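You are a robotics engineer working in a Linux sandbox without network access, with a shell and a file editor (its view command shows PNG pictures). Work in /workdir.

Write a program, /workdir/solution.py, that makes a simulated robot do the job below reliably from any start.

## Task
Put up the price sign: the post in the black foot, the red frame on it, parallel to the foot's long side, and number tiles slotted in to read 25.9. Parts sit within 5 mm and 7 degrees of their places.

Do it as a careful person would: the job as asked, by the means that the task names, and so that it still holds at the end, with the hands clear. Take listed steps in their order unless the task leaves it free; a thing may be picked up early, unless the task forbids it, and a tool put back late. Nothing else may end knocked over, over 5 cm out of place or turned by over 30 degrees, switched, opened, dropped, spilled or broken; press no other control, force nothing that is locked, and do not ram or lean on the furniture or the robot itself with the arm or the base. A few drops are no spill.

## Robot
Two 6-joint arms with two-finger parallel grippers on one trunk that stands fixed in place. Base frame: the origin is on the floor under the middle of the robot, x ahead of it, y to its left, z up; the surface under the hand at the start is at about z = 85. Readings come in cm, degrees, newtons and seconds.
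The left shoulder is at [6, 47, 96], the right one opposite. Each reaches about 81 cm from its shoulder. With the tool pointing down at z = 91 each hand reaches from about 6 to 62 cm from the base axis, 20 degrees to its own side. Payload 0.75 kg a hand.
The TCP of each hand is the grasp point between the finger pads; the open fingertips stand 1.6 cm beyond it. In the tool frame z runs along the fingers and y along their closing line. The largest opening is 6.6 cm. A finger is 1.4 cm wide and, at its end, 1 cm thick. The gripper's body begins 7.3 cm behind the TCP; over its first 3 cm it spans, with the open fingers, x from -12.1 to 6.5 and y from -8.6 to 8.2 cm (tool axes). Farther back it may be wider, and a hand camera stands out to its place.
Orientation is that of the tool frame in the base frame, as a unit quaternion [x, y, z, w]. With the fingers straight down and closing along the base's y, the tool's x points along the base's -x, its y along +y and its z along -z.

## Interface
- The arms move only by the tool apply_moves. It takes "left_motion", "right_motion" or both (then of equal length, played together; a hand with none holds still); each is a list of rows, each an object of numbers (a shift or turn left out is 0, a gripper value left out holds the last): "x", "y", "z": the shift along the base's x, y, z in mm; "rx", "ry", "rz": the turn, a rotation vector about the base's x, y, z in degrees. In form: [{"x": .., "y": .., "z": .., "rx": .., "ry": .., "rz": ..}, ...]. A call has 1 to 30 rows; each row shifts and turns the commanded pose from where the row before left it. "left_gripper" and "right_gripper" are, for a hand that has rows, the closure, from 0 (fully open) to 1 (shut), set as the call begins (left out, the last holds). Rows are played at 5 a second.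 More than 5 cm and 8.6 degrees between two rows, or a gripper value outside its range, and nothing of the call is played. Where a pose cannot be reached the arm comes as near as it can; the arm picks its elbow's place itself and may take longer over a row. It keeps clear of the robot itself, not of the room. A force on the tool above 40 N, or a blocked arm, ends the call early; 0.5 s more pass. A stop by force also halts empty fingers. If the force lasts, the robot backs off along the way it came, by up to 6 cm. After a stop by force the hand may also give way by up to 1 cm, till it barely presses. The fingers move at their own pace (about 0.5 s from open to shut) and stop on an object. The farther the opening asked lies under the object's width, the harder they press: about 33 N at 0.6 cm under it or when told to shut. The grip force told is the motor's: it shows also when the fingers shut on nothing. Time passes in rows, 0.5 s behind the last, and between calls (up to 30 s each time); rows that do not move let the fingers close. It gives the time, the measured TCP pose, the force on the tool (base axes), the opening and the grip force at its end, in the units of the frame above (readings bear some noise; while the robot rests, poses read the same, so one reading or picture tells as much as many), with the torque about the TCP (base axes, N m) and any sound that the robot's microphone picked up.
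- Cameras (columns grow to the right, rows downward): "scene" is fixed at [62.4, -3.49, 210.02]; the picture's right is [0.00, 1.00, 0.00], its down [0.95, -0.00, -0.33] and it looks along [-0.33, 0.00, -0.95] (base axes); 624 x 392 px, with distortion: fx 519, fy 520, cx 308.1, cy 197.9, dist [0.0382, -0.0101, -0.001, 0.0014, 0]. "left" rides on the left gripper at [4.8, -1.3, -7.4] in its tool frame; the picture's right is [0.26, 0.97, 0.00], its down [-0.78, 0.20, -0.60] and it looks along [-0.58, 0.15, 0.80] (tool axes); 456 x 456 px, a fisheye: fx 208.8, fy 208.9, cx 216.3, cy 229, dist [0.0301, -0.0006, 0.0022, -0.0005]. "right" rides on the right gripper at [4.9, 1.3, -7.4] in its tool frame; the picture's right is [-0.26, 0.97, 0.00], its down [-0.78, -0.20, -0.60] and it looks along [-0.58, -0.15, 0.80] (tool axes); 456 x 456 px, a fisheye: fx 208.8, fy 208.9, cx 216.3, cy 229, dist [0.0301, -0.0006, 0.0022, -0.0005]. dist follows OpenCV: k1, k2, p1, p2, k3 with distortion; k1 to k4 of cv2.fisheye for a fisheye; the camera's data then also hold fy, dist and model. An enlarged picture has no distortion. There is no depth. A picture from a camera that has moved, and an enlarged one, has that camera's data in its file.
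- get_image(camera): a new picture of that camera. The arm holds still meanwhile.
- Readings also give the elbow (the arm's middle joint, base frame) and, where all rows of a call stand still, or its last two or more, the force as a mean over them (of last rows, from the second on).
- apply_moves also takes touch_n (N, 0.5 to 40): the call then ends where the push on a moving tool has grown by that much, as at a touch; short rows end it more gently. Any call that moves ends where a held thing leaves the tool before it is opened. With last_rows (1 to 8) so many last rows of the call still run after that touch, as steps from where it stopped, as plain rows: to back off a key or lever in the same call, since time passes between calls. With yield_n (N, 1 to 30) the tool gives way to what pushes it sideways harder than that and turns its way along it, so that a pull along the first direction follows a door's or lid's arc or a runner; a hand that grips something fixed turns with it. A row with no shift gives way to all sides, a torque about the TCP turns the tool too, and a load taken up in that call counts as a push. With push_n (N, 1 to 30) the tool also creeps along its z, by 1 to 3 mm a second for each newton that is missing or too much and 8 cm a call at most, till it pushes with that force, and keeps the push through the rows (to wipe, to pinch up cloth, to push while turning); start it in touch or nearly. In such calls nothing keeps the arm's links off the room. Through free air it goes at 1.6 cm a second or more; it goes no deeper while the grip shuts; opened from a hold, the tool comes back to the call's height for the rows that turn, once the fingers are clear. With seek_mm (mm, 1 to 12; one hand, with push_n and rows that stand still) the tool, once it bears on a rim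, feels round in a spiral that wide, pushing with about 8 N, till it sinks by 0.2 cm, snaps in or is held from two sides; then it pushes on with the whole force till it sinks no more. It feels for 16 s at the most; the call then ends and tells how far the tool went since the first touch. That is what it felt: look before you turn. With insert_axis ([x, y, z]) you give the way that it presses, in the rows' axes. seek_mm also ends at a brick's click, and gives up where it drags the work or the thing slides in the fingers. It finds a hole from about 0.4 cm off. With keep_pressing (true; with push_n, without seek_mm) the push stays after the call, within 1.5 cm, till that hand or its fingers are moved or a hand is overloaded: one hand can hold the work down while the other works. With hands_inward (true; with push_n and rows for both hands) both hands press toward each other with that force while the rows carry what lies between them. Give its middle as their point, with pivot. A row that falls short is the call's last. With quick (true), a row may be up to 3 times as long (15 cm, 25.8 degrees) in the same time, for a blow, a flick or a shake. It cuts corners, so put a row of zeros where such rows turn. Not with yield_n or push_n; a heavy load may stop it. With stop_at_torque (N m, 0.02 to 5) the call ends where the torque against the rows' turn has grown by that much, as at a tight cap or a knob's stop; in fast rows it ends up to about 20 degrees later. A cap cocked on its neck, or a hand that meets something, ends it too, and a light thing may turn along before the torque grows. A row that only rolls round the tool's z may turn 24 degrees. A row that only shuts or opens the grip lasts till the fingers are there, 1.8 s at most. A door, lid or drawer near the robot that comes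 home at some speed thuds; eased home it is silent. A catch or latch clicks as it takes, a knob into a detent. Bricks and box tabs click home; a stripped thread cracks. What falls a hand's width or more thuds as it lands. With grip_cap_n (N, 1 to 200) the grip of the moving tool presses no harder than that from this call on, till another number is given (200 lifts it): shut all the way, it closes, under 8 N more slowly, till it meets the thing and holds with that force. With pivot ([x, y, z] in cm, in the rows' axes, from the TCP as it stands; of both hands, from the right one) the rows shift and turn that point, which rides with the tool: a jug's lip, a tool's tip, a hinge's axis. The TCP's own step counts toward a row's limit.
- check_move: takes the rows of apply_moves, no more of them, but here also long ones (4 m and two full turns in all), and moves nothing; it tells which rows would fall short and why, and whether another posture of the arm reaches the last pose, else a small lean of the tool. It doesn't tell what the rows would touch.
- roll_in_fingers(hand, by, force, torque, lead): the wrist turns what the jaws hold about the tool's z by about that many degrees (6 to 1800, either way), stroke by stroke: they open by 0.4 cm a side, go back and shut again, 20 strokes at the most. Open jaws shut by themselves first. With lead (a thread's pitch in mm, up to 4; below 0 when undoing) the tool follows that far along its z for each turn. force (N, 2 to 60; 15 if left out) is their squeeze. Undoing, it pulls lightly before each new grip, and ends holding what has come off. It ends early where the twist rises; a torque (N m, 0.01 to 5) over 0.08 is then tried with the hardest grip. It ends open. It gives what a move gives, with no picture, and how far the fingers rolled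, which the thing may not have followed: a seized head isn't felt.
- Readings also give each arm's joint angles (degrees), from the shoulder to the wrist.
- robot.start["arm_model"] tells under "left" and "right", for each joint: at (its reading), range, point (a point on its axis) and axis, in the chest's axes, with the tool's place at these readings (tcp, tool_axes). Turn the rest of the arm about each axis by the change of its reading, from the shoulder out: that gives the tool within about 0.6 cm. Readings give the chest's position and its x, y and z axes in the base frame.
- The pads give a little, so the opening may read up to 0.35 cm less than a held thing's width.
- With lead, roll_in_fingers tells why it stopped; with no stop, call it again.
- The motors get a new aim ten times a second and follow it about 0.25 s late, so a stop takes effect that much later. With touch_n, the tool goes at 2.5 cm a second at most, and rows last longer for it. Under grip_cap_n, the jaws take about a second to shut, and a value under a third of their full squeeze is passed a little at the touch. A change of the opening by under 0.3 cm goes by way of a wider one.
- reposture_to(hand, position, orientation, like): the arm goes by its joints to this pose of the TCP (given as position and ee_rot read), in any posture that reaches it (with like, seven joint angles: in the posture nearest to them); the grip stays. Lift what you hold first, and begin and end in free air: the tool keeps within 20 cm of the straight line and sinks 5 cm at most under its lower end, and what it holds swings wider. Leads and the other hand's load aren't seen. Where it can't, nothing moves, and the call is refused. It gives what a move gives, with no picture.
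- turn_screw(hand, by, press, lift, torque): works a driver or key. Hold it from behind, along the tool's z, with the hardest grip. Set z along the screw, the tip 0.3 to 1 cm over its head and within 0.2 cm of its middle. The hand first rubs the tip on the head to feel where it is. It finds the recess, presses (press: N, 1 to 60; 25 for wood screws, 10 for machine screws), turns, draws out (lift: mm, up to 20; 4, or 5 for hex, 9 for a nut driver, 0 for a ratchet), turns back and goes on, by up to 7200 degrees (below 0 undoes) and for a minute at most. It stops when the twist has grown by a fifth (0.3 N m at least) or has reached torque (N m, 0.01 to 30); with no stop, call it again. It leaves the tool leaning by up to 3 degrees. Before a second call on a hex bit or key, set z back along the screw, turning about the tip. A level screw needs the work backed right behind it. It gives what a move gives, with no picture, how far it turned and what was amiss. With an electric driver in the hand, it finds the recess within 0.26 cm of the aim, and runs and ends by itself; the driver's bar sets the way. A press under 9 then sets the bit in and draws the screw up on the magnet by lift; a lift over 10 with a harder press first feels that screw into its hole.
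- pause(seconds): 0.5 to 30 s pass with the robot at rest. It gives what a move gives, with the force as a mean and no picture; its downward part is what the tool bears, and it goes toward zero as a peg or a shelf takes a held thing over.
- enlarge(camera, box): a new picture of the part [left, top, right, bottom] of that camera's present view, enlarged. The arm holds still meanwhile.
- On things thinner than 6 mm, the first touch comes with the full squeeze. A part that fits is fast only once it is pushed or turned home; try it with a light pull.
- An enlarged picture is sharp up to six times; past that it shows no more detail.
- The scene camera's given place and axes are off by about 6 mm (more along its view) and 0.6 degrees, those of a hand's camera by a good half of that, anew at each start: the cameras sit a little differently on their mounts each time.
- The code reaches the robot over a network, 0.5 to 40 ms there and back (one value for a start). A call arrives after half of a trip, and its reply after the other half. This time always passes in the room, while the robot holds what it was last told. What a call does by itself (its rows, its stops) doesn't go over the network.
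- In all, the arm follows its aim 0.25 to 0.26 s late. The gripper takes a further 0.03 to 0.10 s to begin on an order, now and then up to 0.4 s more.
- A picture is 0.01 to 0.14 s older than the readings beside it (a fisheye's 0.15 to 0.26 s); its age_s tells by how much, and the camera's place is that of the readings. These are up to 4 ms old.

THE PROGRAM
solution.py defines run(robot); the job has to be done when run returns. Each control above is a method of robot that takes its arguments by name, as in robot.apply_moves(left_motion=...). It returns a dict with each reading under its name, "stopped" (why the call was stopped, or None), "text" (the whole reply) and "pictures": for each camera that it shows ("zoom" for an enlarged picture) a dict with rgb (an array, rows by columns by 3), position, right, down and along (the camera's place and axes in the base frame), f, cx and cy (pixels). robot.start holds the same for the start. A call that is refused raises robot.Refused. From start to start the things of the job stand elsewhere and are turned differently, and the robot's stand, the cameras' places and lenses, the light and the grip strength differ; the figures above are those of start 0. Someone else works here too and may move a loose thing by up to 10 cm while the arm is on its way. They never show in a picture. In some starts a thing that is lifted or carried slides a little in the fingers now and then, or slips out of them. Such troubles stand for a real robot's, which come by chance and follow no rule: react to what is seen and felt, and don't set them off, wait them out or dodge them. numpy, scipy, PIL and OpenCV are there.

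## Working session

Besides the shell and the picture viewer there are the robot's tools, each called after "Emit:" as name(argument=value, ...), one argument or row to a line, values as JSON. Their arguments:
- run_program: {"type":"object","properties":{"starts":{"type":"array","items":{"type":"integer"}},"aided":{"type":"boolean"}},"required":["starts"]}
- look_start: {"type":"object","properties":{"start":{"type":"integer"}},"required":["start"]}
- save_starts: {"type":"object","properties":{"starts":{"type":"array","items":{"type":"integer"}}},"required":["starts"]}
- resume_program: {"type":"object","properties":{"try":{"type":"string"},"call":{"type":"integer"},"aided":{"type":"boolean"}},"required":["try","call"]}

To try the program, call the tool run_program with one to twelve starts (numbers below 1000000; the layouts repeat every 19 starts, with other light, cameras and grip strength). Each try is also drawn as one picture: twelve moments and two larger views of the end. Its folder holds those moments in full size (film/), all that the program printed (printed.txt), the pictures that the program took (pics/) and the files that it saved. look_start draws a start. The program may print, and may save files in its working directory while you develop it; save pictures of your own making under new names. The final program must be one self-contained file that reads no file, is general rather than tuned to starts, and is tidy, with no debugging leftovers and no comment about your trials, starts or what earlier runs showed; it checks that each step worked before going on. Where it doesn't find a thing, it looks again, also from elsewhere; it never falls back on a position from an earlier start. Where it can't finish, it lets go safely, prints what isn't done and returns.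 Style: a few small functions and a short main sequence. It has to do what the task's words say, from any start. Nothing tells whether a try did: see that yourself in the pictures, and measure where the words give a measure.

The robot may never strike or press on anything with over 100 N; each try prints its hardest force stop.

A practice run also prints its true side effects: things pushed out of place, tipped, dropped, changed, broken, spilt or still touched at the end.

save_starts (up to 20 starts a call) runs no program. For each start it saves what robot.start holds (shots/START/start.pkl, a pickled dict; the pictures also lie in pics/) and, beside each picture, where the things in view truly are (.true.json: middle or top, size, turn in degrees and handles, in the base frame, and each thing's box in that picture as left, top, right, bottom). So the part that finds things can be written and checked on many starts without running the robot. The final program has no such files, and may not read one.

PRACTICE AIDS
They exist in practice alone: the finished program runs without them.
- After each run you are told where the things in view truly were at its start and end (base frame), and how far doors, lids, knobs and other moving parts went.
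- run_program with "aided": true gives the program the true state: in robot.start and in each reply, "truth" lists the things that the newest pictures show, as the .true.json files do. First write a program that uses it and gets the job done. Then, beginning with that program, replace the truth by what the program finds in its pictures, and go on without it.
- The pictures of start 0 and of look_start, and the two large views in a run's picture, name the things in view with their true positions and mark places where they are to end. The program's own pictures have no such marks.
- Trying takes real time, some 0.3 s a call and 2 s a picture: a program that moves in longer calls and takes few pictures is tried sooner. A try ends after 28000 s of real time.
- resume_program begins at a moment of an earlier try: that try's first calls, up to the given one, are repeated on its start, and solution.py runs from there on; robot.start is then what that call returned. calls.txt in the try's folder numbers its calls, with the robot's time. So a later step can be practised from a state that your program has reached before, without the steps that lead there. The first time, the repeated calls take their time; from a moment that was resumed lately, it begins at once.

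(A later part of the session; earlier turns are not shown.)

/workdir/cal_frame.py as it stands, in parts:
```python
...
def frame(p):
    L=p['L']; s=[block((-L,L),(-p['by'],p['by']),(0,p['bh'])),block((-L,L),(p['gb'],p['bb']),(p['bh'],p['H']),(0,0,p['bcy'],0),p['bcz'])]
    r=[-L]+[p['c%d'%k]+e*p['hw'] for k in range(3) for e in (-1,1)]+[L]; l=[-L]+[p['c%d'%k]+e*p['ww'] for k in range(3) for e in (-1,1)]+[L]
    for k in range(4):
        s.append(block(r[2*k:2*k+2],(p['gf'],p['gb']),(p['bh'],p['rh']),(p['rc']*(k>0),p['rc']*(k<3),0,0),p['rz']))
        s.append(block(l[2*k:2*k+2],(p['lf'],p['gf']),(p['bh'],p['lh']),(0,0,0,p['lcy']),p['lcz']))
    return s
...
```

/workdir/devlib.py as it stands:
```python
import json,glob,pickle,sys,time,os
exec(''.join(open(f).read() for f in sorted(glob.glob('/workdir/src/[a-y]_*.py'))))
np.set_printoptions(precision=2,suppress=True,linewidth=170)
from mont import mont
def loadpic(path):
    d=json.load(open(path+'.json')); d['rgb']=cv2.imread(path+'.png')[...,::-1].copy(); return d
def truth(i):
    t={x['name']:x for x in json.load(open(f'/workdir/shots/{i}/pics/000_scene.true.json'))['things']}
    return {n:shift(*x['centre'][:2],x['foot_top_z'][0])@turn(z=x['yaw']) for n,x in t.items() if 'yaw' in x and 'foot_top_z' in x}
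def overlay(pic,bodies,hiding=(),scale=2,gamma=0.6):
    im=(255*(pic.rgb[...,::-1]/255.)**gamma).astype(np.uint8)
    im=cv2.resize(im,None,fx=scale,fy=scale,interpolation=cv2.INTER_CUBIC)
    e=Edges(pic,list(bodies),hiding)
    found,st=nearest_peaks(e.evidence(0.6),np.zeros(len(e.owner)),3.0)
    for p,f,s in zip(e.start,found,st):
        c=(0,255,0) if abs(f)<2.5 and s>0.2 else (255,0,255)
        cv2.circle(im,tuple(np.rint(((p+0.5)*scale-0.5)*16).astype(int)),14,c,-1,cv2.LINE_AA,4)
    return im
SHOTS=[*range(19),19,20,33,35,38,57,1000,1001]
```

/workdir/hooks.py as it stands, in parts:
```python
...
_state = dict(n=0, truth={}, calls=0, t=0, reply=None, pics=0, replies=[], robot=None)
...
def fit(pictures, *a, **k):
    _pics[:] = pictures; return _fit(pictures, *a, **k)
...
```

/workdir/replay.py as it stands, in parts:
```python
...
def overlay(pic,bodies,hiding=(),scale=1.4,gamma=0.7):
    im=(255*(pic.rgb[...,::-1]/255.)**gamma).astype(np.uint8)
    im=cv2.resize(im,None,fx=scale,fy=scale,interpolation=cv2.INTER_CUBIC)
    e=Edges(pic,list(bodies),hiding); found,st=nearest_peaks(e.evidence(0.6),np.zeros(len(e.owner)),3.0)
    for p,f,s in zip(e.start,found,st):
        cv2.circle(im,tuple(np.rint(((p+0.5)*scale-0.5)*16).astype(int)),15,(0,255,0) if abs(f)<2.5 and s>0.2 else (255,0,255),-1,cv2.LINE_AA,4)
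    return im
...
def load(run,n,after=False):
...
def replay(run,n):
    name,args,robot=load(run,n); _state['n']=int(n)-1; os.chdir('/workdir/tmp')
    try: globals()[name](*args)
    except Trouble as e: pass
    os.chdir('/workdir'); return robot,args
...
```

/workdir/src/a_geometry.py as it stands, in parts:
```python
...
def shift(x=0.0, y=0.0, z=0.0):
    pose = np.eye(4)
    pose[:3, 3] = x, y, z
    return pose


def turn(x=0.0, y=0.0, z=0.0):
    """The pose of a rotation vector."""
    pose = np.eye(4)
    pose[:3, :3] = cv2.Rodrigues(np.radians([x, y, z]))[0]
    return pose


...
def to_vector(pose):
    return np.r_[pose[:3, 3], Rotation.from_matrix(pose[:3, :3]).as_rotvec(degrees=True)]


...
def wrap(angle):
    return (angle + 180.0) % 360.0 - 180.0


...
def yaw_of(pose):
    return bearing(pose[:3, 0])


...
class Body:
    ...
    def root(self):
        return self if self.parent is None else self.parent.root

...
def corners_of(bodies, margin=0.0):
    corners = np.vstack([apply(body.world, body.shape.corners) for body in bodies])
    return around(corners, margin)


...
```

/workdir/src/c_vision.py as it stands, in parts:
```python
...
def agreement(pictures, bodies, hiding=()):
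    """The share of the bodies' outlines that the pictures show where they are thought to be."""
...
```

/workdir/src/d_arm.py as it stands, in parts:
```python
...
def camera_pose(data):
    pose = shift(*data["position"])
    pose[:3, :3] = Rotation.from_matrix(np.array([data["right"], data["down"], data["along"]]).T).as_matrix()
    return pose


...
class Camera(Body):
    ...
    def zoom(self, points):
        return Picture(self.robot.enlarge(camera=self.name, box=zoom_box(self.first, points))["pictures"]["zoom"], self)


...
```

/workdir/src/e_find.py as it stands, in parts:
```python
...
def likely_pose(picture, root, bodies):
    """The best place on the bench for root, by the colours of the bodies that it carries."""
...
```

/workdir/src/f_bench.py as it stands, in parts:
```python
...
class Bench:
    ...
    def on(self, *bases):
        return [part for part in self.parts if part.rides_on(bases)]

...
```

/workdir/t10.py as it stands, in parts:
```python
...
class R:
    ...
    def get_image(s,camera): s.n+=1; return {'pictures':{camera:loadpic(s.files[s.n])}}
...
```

View /workdir/runs/027_start27/film.png

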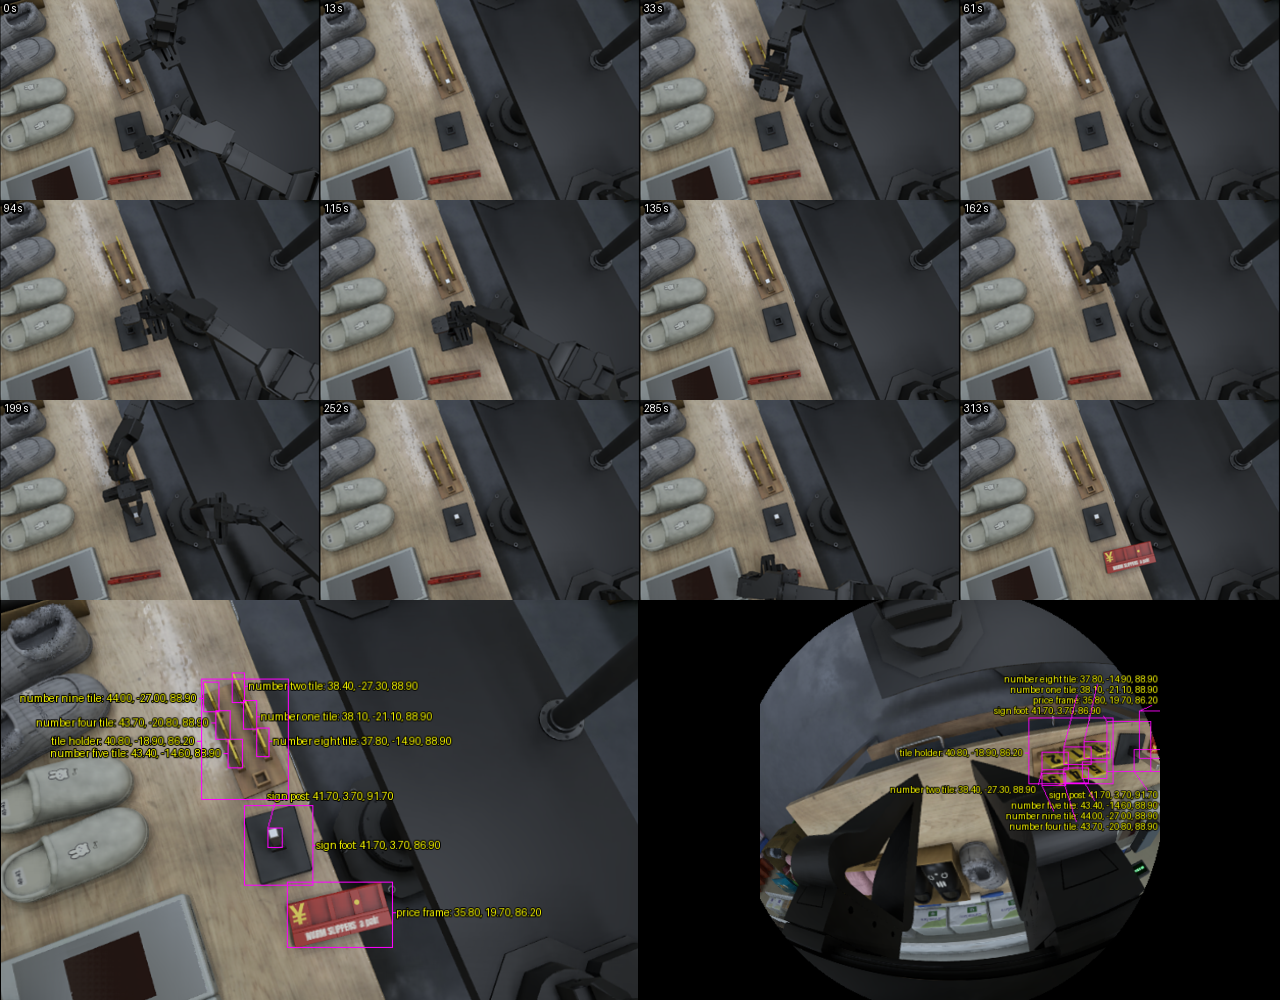

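```bash
cd /workdir && cat > t12.py <<'E'
from replay import *
import replay
for run,n,m in(('027_start13',20,19),('027_start27',19,18)):
    name,args,robot=load(run,m,True); b=args[0]; print('frame was',to_vector(b.frame.world), 'hand',to_vector(b.arms[0].hand.world))
    name,args,robot=load(run,n); bench=args[0]; arm=bench.arms[0]
    print(run,to_vector(arm.hand.world),'frame',to_vector(bench.frame.world),arm.opening,arm.joints)
    print(replay._state['truth']['price frame'])
name,args,robot=load('027_start27',16); bench=args[0]; arm=bench.arms[0]; print(to_vector(arm.hand.world),arm.joints)
name,args,robot=load('027_start27',15,True); bench=args[0]; arm=bench.arms[0]; print(to_vector(arm.hand.world),arm.joints); print(to_vector(bench.arms[1].hand.world))
E
python t12.py; sed -n 98,106p runs/027_start27/calls.txt; grep -A3 "force on the tool" runs/027_start27/log.txt | cut -c1-900 | head -3
```

```text
frame was [ 36.63  21.77  85.00   0.00   0.00 -45.03] hand [ 42.54  15.84  95.74  69.06 165.67  -0.58]
027_start13 [  39.03   18.33  114.26  -72.95 -162.79    1.87] frame [ 33.17  24.58 107.24  -1.29   1.54 -48.27] 0.02 [-40.95  34.28  29.73   0.59 117.46   8.34]
{'name': 'price frame', 'centre': [36.7, 21.5, 88.8], 'size': [17.6, 2.4, 7.7], 'yaw': -47.0, 'tilt': 0, 'foot_top_z': [85.0, 92.7]}
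frame was [ 49.94  23.25  85.00   0.00   0.00 168.23] hand [  46.55   24.28   96.25 -167.97   17.30   48.68]
027_start27 [ 42.00  24.63 115.98 171.33 -14.08 -15.37] frame [ 47.61  22.96 110.46 -29.29  14.43 169.77] 0.02 [-29.50  36.12  23.97 -12.80 123.12 153.82]
{'name': 'price frame', 'centre': [35.8, 19.7, 86.2], 'size': [17.6, 2.4, 7.7], 'yaw': 172.0, 'tilt': 90, 'foot_top_z': [85.0, 87.4]}
[  50.30   22.30   93.90 -175.37   12.44   38.48] [-27.76  67.47  13.81 -10.33 118.75 157.75]
[ 25.99  13.33 100.80  25.04 117.61 -15.14] [ -85.32    4.85  116.54   76.13   48.78 -108.35]
[ 42.11   4.39 100.13 -94.51 102.18  42.97]
98 223.0 s get_image
99 223.5 s enlarge
100 230.3 s apply_moves
101 232.0 s apply_moves
102 238.8 s apply_moves
103 245.5 s apply_moves
104 252.1 s apply_moves
105 254.7 s apply_moves
106 254.7 s get_image
[103 246s] TEXT stopped in row 29 (left hand): the force on the tool passed its limit at 40 N (the readings are from after the stop); the commanded pose is now the measured one ['left hand out of reach, approached as far as the arm can: row 28 (row 28: joint 5 at its end (1 is at the shoulder); short by 1.1 cm and 1.0 degrees)', 'stops so far: 1, the hardest at 40 N', 'stopped in row 29 (left hand): the force on the tool passed its limit at 40 N (the readings are from after the stop); the commanded pose is now the measured one']
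[103 246s] TROUBLE the left arm stopped: stopped in row 29 (left hand): the force on the tool passed its limit at 40 N (the readings are from after the stop); the commanded pose is now the measured one
[104 252s] TEXT None ['stops so far: 1, the hardest at 40 N']
```

View /workdir/runs/027_start13/film.png

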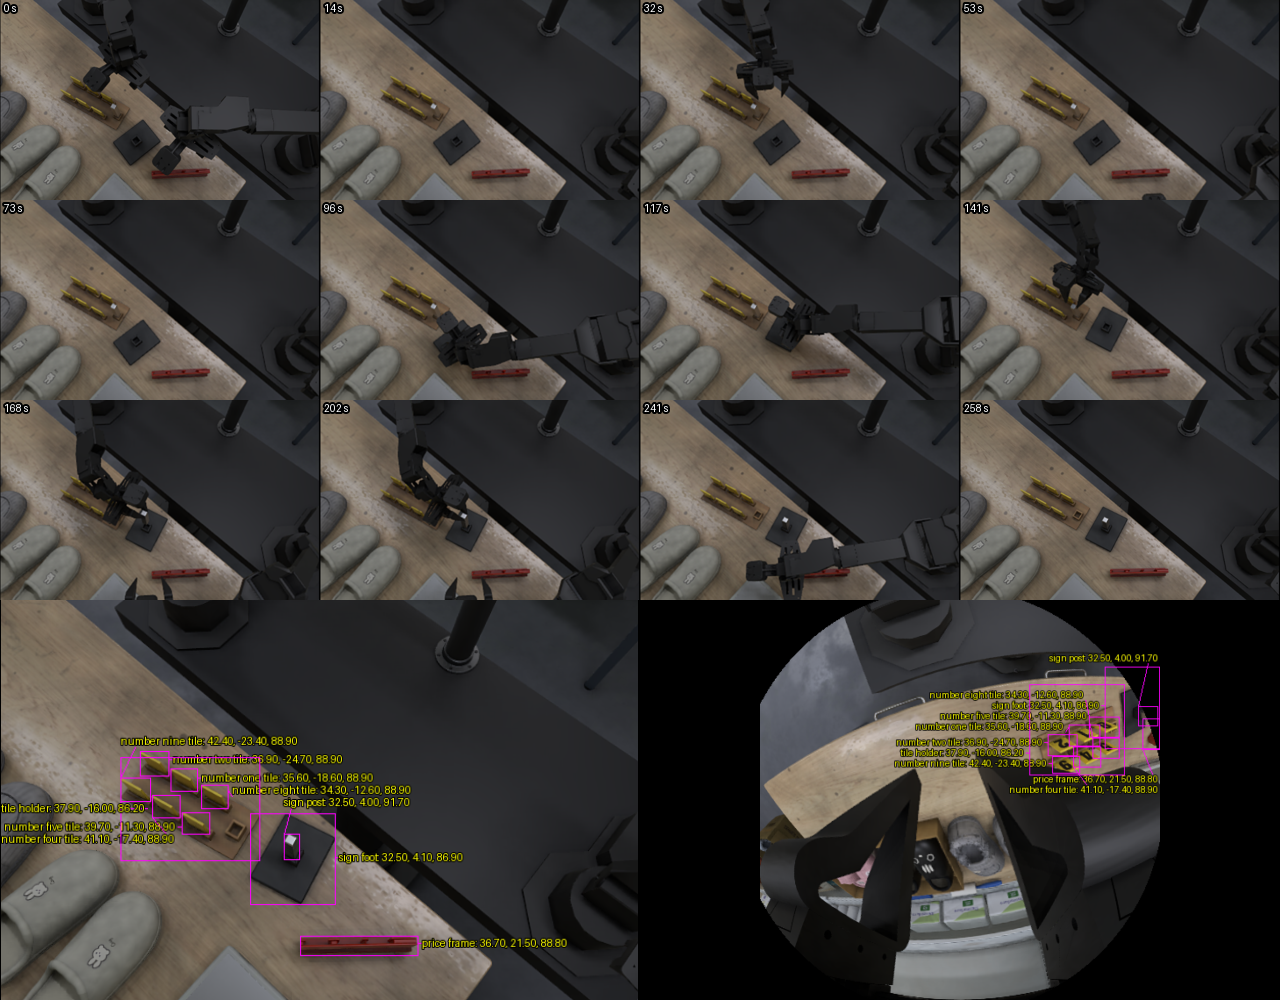

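```bash
cd /workdir && cat > solution.py <<'E'
def run(robot):
    def show(r):
        z=robot.get_image(camera='left')
        t=[x for x in z.get('truth',[]) if x['name']=='price frame']
        print(r['t'],r['left_position'],r['left_gripper_width'],r['left_grip_force'],r['stopped'] and r['stopped'][:60],[(x['centre'],x['yaw'],x['tilt']) for x in t],[l for l in r['text'].split('\n') if 'sound' in l or 'hear' in l or 'thud' in l])
    for k in range(9):
        r=robot.apply_moves(left_motion=[{'z':5.0}]*4); show(r)
        if r['stopped']: break
E
```

```text
(no output)
```

Emit:
resume_program(
  try="027_start13",
  call=122,
  aided=true,
)

```text
start 13: the program ran to its end; ended at 254 s after 10 calls; force stops 0; side effects: none; picture: runs/028_start13/film.png
truly, at the start (base frame, cm): sign foot middle [38.1, 4.7, 86.9], turned 170.0 degrees; sign post middle [35.8, -6.5, 91.1], turned -78.0 degrees; price frame middle [36.6, 22.1, 88.8], turned -45.0 degrees; number two tile middle [36.9, -24.6, 88.9], turned -78.0 degrees; number five tile middle [39.7, -11.3, 88.9], turned -78.0 degrees; number nine tile middle [42.4, -23.5, 88.9], turned -78.0 degrees; number eight tile middle [34.3, -12.5, 88.9], turned -78.0 degrees; number one tile middle [35.6, -18.6, 88.9], turned -78.0 degrees; number four tile middle [41.1, -17.4, 88.9], turned -78.0 degrees; tile holder middle [37.9, -16.0, 86.2], turned -78.0 degrees; power switch middle [52.7, 30.5, 90.0], turned to 10.0 degrees (shut -10.0, open 10.0); clear key middle [57.5, 28.0, 89.9], slid to -0.0 (shut 0.0, open 0.3); print key middle [57.5, 33.0, 89.9], slid to -0.0 (shut 0.0, open 0.3); left bench drawer middle [42.2, -11.2, 69.1], slid to 0.0 (shut 0.0, open 38.0); price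 station middle [66.5, 21.5, 95.7], turned -90.0 degrees; right-foot cream plush mule middle [67.0, -7.6, 88.8], turned -87.0 degrees
truly, at the end (base frame, cm): sign foot middle [32.5, 4.0, 86.9], turned -166.0 degrees; sign post middle [32.5, 4.0, 91.7], turned 14.0 degrees; price frame middle [38.4, 19.8, 88.8], turned -49.0 degrees; number two tile middle [36.9, -24.6, 88.9], turned -78.0 degrees; number five tile middle [39.7, -11.3, 88.9], turned -78.0 degrees; number nine tile middle [42.4, -23.5, 88.9], turned -78.0 degrees; power switch middle [52.7, 30.5, 90.0], turned to 10.0 degrees (shut -10.0, open 10.0); clear key middle [57.5, 28.0, 89.9], slid to -0.0 (shut 0.0, open 0.3); print key middle [57.5, 33.0, 89.9], slid to -0.0 (shut 0.0, open 0.3); price station middle [66.5, 21.5, 95.7], turned -90.0 degrees; number eight tile middle [34.3, -12.5, 88.9], turned -78.0 degrees; right-foot cream plush mule middle [67.0, -7.6, 88.8], turned -87.0 degrees; number four tile middle [41.1, -17.4, 88.9], turned -78.0 degrees; tile holder middle [37.9, -16.0, 86.2], turned -78.0 degrees; printer lid middle [74.9, 30.5, 93.9], turned to -0.0 degrees (shut 0.0, open 105.0); number one tile middle [35.6, -18.6, 88.9], turned -78.0 degrees
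truly, parts that move: power switch turns from -10 (shut) to 10 (open) degrees: 10 at the start, 10 to 10 on the way, 10 at the end; clear key slides from 0 (shut) to 3 (open) mm: -0 at the start, -0 to -0 on the way, -0 at the end; print key slides from 0 (shut) to 3 (open) mm: -0 at the start, -0 to -0 on the way, -0 at the end; left bench drawer slides from 0 (shut) to 380 (open) mm: 0 at the start, 0 to 0 on the way, 0 at the end; printer lid turns from 0 (shut) to 105 (open) degrees: -0 at the start, -0 to -0 on the way, -0 at the end
249.1 [42.42, 16.32, 92.9] 1.05 33.2 None [([36.2, 22.4, 89.8], -45.0, 2)] []
250.5 [42.5, 16.28, 94.42] 1.05 33.1 None [([36.4, 22.3, 90.8], -45.0, 2)] []
251.9 [42.59, 16.22, 96.43] 1.05 32.9 None [([36.5, 22.2, 92.8], -46.0, 2)] []
253.2 [42.7, 16.13, 98.52] 0.0 25.9 None [([38.4, 19.8, 88.8], -49.0, 0)] []
254.0 [42.71, 16.13, 98.63] 0.0 25.2 stopped in row 1 (left hand): the held thing left the tool;  [([38.4, 19.8, 88.8], -49.0, 0)] []
```

Emit:
resume_program(
  try="027_start27",
  call=126,
  aided=true,
)

```text
start 27: the program ran to its end; ended at 304 s after 10 calls; force stops 2, the hardest at 40 N; side effects: none; picture: runs/029_start27/film.png
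truly, at the start (base frame, cm): sign foot middle [45.5, 5.8, 86.9], turned 84.0 degrees; sign post middle [40.4, -9.1, 91.1], turned -87.0 degrees; price frame middle [49.4, 21.9, 88.8], turned 168.0 degrees; number two tile middle [38.4, -27.3, 88.9], turned -87.0 degrees; number five tile middle [43.4, -14.6, 88.9], turned -87.0 degrees; number nine tile middle [44.0, -27.0, 88.9], turned -87.0 degrees; number eight tile middle [37.8, -14.9, 88.9], turned -87.0 degrees; number one tile middle [38.1, -21.1, 88.9], turned -87.0 degrees; number four tile middle [43.7, -20.8, 88.9], turned -87.0 degrees; tile holder middle [40.8, -18.9, 86.2], turned -87.0 degrees; power switch middle [62.7, 30.5, 90.0], turned to 10.0 degrees (shut -10.0, open 10.0); clear key middle [67.5, 28.0, 89.9], slid to -0.0 (shut 0.0, open 0.3); print key middle [67.5, 33.0, 89.9], slid to -0.0 (shut 0.0, open 0.3); left bench drawer middle [52.2, -11.2, 69.1], slid to 0.0 (shut 0.0, open 38.0)
truly, at the end (base frame, cm): sign foot middle [41.7, 3.8, 86.9], turned 85.0 degrees; sign post middle [41.7, 3.8, 91.7], turned -5.0 degrees; price frame middle [45.3, 22.7, 88.8], turned 164.0 degrees; number two tile middle [38.4, -27.3, 88.9], turned -87.0 degrees; number five tile middle [43.4, -14.6, 88.9], turned -87.0 degrees; number nine tile middle [44.0, -27.0, 88.9], turned -87.0 degrees; power switch middle [62.7, 30.5, 90.0], turned to 10.0 degrees (shut -10.0, open 10.0); clear key middle [67.5, 28.0, 89.9], slid to -0.0 (shut 0.0, open 0.3); print key middle [67.5, 33.0, 89.9], slid to -0.0 (shut 0.0, open 0.3); price station middle [76.5, 21.5, 95.7], turned -90.0 degrees; printer lid middle [84.9, 30.5, 93.9], turned to -0.0 degrees (shut 0.0, open 105.0); number eight tile middle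 [37.8, -14.9, 88.9], turned -87.0 degrees; number one tile middle [38.1, -21.1, 88.9], turned -87.0 degrees; right-foot cream plush mule middle [77.0, -7.6, 88.8], turned -87.0 degrees; number four tile middle [43.7, -20.8, 88.9], turned -87.0 degrees; tile holder middle [40.8, -18.9, 86.2], turned -87.0 degrees
truly, parts that move: power switch turns from -10 (shut) to 10 (open) degrees: 10 at the start, 10 to 10 on the way, 10 at the end; clear key slides from 0 (shut) to 3 (open) mm: -0 at the start, -0 to -0 on the way, -0 at the end; print key slides from 0 (shut) to 3 (open) mm: -0 at the start, -0 to -0 on the way, -0 at the end; left bench drawer slides from 0 (shut) to 380 (open) mm: 0 at the start, 0 to 0 on the way, 0 at the end; printer lid turns from 0 (shut) to 105 (open) degrees: -0 at the start, -0 to -0 on the way, -0 at the end
299.1 [46.95, 21.31, 92.79] 1.03 33.0 None [([49.0, 21.5, 90.4], 170.0, 2)] []
300.5 [46.9, 21.34, 94.77] 1.03 33.2 None [([49.0, 21.6, 92.4], 170.0, 2)] []
301.9 [47.02, 21.27, 96.96] 1.03 32.9 None [([49.1, 21.5, 94.6], 170.0, 2)] []
303.3 [47.51, 20.95, 99.04] 0.0 25.6 None [([45.4, 22.6, 89.3], 164.0, 0)] []
304.4 [48.11, 20.58, 98.49] 0.0 26.1 stopped in row 3 (left hand): the held thing left the tool;  [([45.3, 22.7, 88.8], 164.0, 0)] []
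```

```bash
cd /workdir && python replay.py 027_start23 8 && cp tmp/a.jpg tmp/b.jpg && python replay.py 027_start23 24 && python -c "
import cv2,numpy as np
a,b=cv2.imread('tmp/b.jpg'),cv2.imread('tmp/a.jpg'); print(a.shape,b.shape)
cv2.imwrite('tmp/a.jpg',np.hstack([a,b[:a.shape[0]]]))"; grep survey runs/027_start23/log.txt; python - <<'E'
import pickle
print({k:(v['centre'],v.get('yaw')) for k,v in pickle.load(open('/workdir/runs/027_start23/s024.pkl','rb'))[4].items()})
E
```

```text
[0 0s] TROUBLE the holder is not where it was
[0 0s] s008 look right holder [0.00 0.00 0.00 0.00 0.00 0.00] 19
[0 0s] s024 look right holder [ 0.52 -0.05 -0.36  0.14  1.34 -0.02] 63/74
(638, 638, 3) (638, 1276, 3)
[6 7s] s001 survey ('foot', [34.8, -0.0], -17) ('frame', [35.0, 19.2], 20) ('holder', [36.0, -28.2], 117) [ 24.40 -40.90  48.40  30.00]
[40 75s] s009 survey ('foot', [34.8, -0.0], -17) ('frame', [35.0, 19.2], 20) ('holder', [35.8, -27.8], 117) [ 24.40 -40.90  48.40  30.00]
[75 140s] s017 survey ('foot', [35.2, -0.2], -17) ('frame', [35.0, 19.2], 20) ('holder', [36.0, -28.2], 117) [ 24.40 -40.90  48.40  30.00]
{'sign foot': ([36.1, 0.0, 86.9], -17.0), 'sign post': ([30.7, -15.5, 91.1], -63.0), 'price frame': ([36.2, 19.2, 88.8], 19.0), 'number two tile': ([36.2, -32.9, 88.9], -63.0), 'number five tile': ([35.7, -19.3, 88.9], -63.0), 'number nine tile': ([41.3, -30.4, 88.9], -63.0), 'number eight tile': ([30.7, -21.8, 88.9], -63.0), 'number four tile': ([38.5, -24.8, 88.9], -63.0), 'number one tile': ([33.5, -27.3, 88.9], -63.0), 'tile holder': ([35.1, -24.3, 86.2], -63.0), 'right-foot cream plush mule': ([67.0, -17.6, 88.8], -87.0), 'left bench drawer': ([42.2, -21.2, 69.1], None), 'left-foot cream plush mule': ([67.0, -30.0, 88.7], -93.0), 'power switch': ([52.7, 20.5, 90.0],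 None), 'clear key': ([57.5, 18.0, 89.9], None), 'print key': ([57.5, 23.0, 89.9], None), 'price station': ([66.5, 11.5, 95.7], -90.0), 'printer lid': ([74.9, 20.5, 93.9], None), 'left-foot grey fur-lined slipper': ([67.0, -44.7, 89.5], -73.0), 'right-foot grey fur-lined slipper': ([67.0, -58.2, 89.6], 104.0)}
```

View /workdir/tmp/a.jpg

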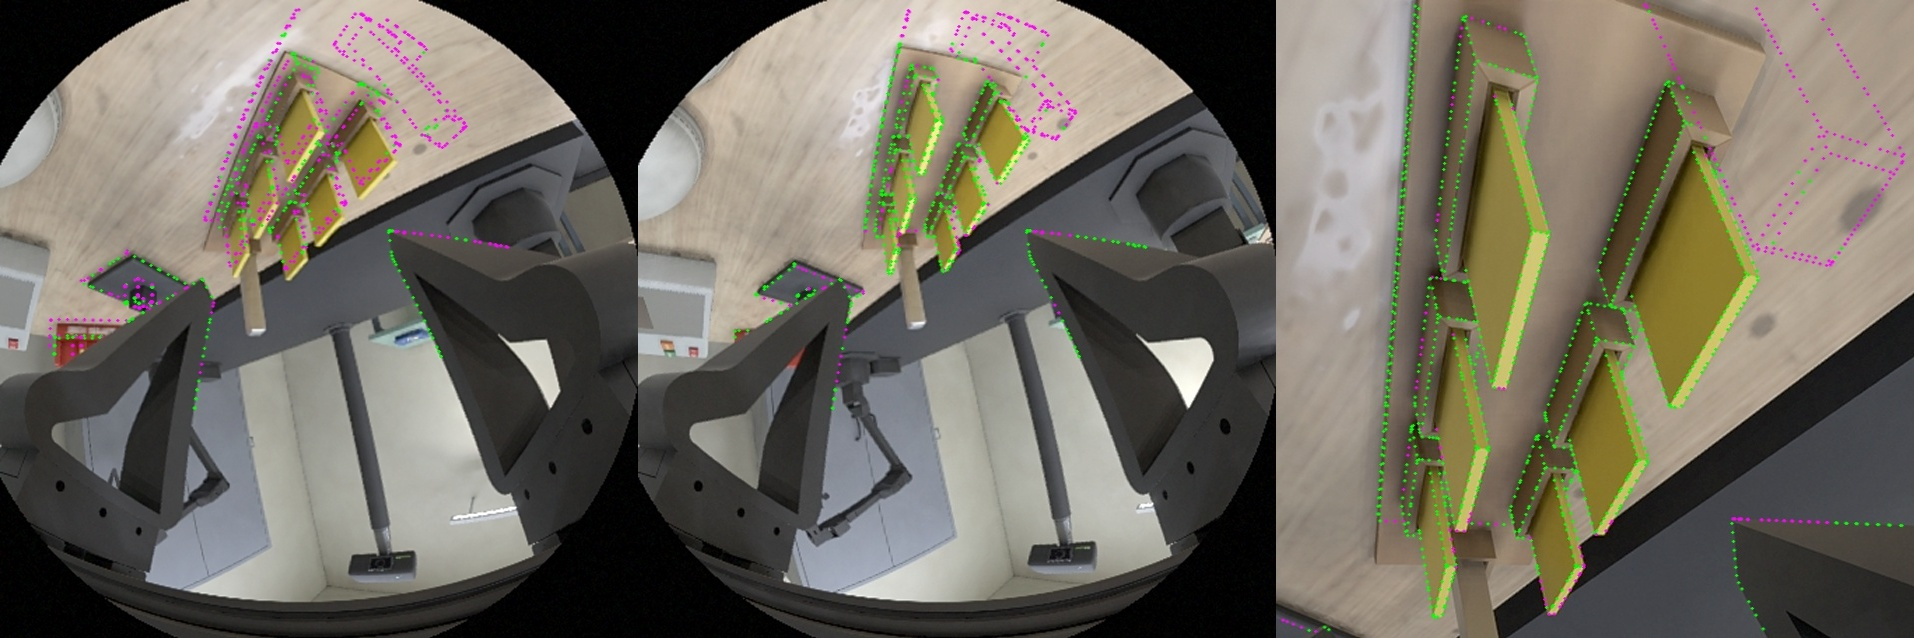

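```bash
cd /workdir && cat > t12.py <<'E'
from replay import *
import replay
for run in sorted(glob.glob('runs/02[5-7]*')):
    run=os.path.basename(run)
    name,args,robot=load(run,1,True); bench=args[0]
    whole=bench.scene.whole(); root=bench.holder; bodies=bench.on(root)
    close=[bench.scene.zoom(corners_of(bodies,3))]
    t=replay._state['truth']['tile holder']; out=[]
    guess=root.pose
    if abs(wrap(yaw_of(guess)-t['yaw']))>90: guess=guess@shift(x=3.8)@turn(z=180)
    for pose in (guess,guess@shift(x=3.8)@turn(z=180)):
        root.pose=pose
        fit(close,bodies,{root:[1,1,0,0,0,4],bench.scene:[0,0,1,0,0,0]},bench.parts)
        out.append([agreement(close,b,bench.parts) for b in([root],[bench.post],bench.tiles)])
    print(run,t['yaw'],np.array(out).ravel())
E
python t12.py
```

```text
025_start14 -105.0 [0.97 0.91 0.91 0.74 0.00 0.89]
025_start2 -82.0 [0.76 0.70 0.35 0.61 0.25 0.76]
026_start3 -101.0 [0.86 0.81 0.75 0.68 0.00 0.72]
026_start5 -86.0 [0.99 0.52 0.85 0.72 0.12 0.81]
026_start6 -57.0 [0.86 0.60 0.53 0.78 0.05 0.54]
026_start7 -97.0 [0.77 0.87 0.59 0.49 0.24 0.72]
026_start8 -87.0 [0.93 0.92 0.86 0.69 0.07 0.81]
026_start9 -68.0 [0.96 0.50 0.38 0.78 0.35 0.35]
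027_start10 -85.0 [0.90 0.70 0.40 0.80 0.00 0.40]
027_start11 -106.0 [0.92 0.41 0.60 0.75 0.00 0.66]
027_start12 -96.0 [0.97 0.63 0.54 0.66 0.10 0.54]
027_start13 -78.0 [0.86 0.88 0.82 0.65 0.15 0.81]
027_start15 -82.0 [0.95 0.86 0.42 0.80 0.05 0.42]
027_start16 -98.0 [0.87 0.85 0.64 0.62 0.06 0.68]
027_start17 -103.0 [0.89 0.79 0.80 0.65 0.00 0.76]
027_start18 -83.0 [0.90 0.86 0.95 0.57 0.00 0.93]
027_start23 -63.0 [0.85 0.50 0.76 0.37 0.29 0.66]
027_start27 -87.0 [0.91 0.88 0.63 0.64 0.24 0.64]
```

```bash
cd /workdir && cat > t12.py <<'E'
from replay import *
import replay
name,args,robot=load('027_start23',1,True); bench=args[0]; bench.scene.pose=camera_pose(bench.scene.first.data)
whole=bench.scene.whole(); root=bench.holder; bodies=bench.on(root)
guess=root.pose=likely_pose(whole,root,bodies); print(to_vector(guess))
close=[bench.scene.zoom(corners_of(bodies,3))]; ims=[]
for pose in (guess,guess@shift(x=3.8)@turn(z=180)):
    root.pose=pose
    fit(close,bodies,{root:[1,1,0,0,0,4],bench.scene:[0,0,1,0,0,0]},bench.parts)
    print(to_vector(root.pose),bench.scene.pose[:3,3],[agreement(close,b,bench.parts) for b in([root],[bench.post],bench.tiles)])
    ims.append(overlay(close[0],bodies,bench.parts))
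cv2.imwrite('tmp/a.jpg',np.hstack(ims))
E
python t12.py
```

```text
[ 36.00 -28.00  85.00   0.00   0.00 116.00]
[ 36.03 -28.24  85.00   0.00   0.00 116.68] [ 58.66 -24.91 214.02] [np.float64(0.6265060240963856), np.float64(0.14814814814814814), np.float64(0.652542372881356)]
[ 34.40 -24.91  85.00   0.00   0.00 -62.77] [ 58.73 -24.97 214.30] [np.float64(0.6265060240963856), np.float64(0.25), np.float64(0.7235772357723578)]
```

View /workdir/tmp/a.jpg

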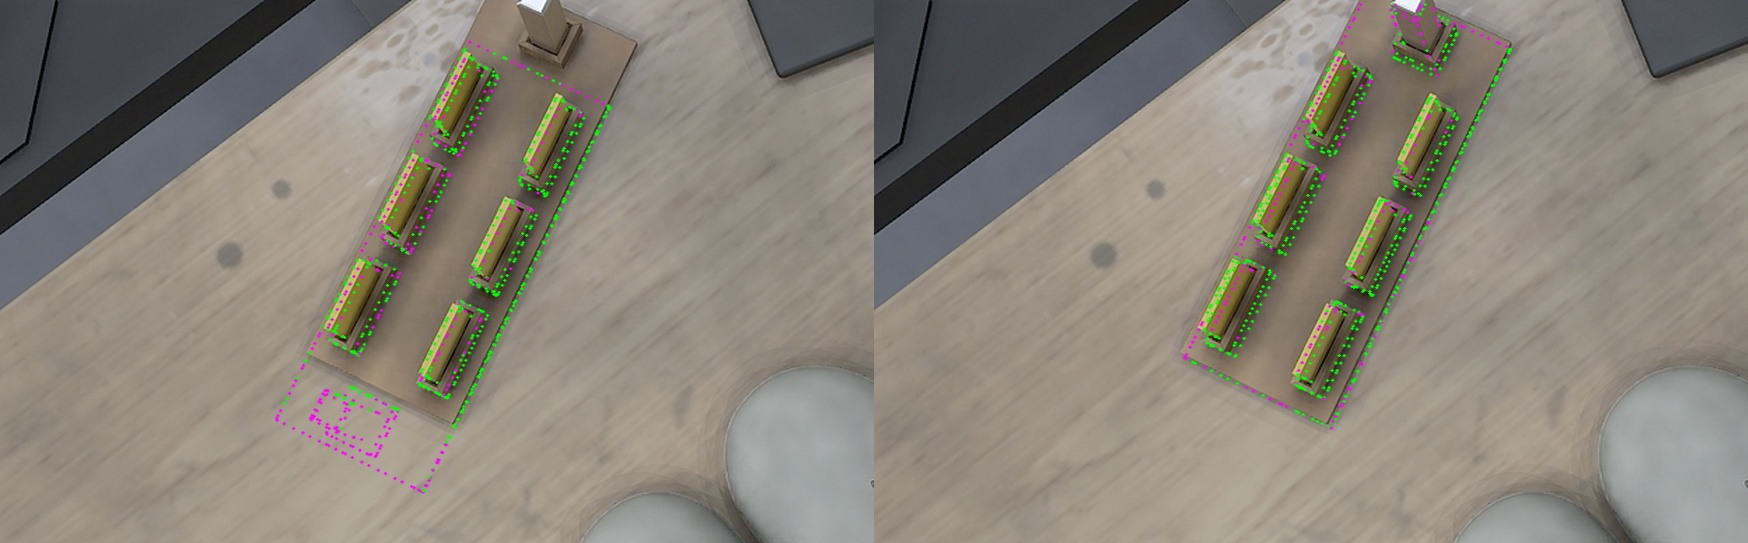

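```bash
cd /workdir && grep -B3 -A3 TROUBLE runs/026_start9/log.txt runs/027_start11/log.txt | cut -d: -f2- | cut -c1-190 | sed 's/^runs[^ ]*-//'; cat t6.py; nproc
```

```text
[34 64s] PLAN 180 [('foot', [0.0, 0.0], -26)] 1s
[34 64s] GRASP foot left x 0.0 heading -90 tilt 30 strain 0.00
[39 73s] s008 look left foot [ 0.19 -0.15 -0.37 -0.54 -0.47 -0.27] 100/100
[42 80s] TROUBLE the foot is not where it was
[42 80s] s009 look left foot [ 0.19 -0.15 -0.37 -0.54 -0.47 -0.27] 20
[47 88s] s010 survey ('foot', [32.8, 0.1], 101) ('frame', [44.0, 2.8], -103) ('holder', [38.1, -20.2], -68) [ 22.40 -52.40  53.60  40.00]
[47 88s] PLAN 180 [] 0s
--
[18 34s] s004 mount right [ 4.73  1.11 -7.24] ['1.00', '0.98', '1.00']
[21 36s] s005 look right foot [-1.42  0.44  0.66  2.00 -1.97 -7.13] 96/94
[24 50s]   see right aside 1 tilt 45 dist 16 strain 0.20
[26 51s] TROUBLE the frame is not where it was
[26 51s] s006 look right frame [0.00 0.00 0.00 0.00 0.00 0.00] 48
[31 60s] s007 survey ('foot', [47.1, -6.3], 97) ('frame', [48.1, 14.7], -31) ('holder', [50.4, -31.9], -106) [ 34.80 -44.54  61.60  26.40]
[33 70s]   see left aside 0 tilt 28 dist 15 strain 0.40
from devlib import *
class FakeRobot:
    def __init__(s,i): s.start=pickle.load(open(f'/workdir/shots/{i}/start.pkl','rb'))
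def fake_bench(i):
    b=Bench(FakeRobot(i)); T=truth(i)
    b.foot.pose,b.frame.pose,b.holder.pose=T['sign foot'],T['price frame'],T['sign post']@shift(9.9,0,-0.6)
    x=corners_of(b.parts)[:,0]; bb=[[0,-45],[0,[28,31,34,19,29,24,39,24,39,39,34,28,24,40,40,35,30,34,33][i%19]]]; dx=10*(i%19 in (8,11,12,14,15,16)); b.bare=np.array([23.5+dx,bb[0][1]]),np.array([50.3+dx,bb[1][1]]); b.digits=[b.tiles[k] for k in (2,3,5)]
    return b
def show(b,place):
    out=[]
    for p,pl in place:
        e,a,g,s=choose_grasp(b,p,[Seat(None,pl,0)]); out.append('MOVE %s %s %d %s %.2f'%(p.name,(pl-p.pose)[:2,3].round().astype(int).tolist(),round(yaw_of(inverse(p.pose)@pl)),a.side[0],e)); p.pose=pl
    while p:=next_part(b):
        e,a,g,s=choose_grasp(b,p,seats_of(b,p)); s.take(p)
        out.append('%s %s %.2f x%.0f h%.0f t%.0f'%(p.name if p not in b.digits else '259'[b.digits.index(p)],a.side[0],e,apply(g,[.3,0,.9])[0],wrap(bearing(g[:3,1])-90),np.degrees(np.arccos(-g[2,2]))))
    return ' | '.join(out)
if __name__=='__main__':
  for i in map(int,sys.argv[1:]) if sys.argv[1:] else range(19):
    b=fake_bench(i); t=time.time(); f=b.foot.pose
    try: place=plan_sign(b)
    except Trouble as e: print(i,e); continue
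    print(i,'%.0fs'%(time.time()-t),b.facing,'y%d'%b.bare[1][1],show(b,place))
2
```

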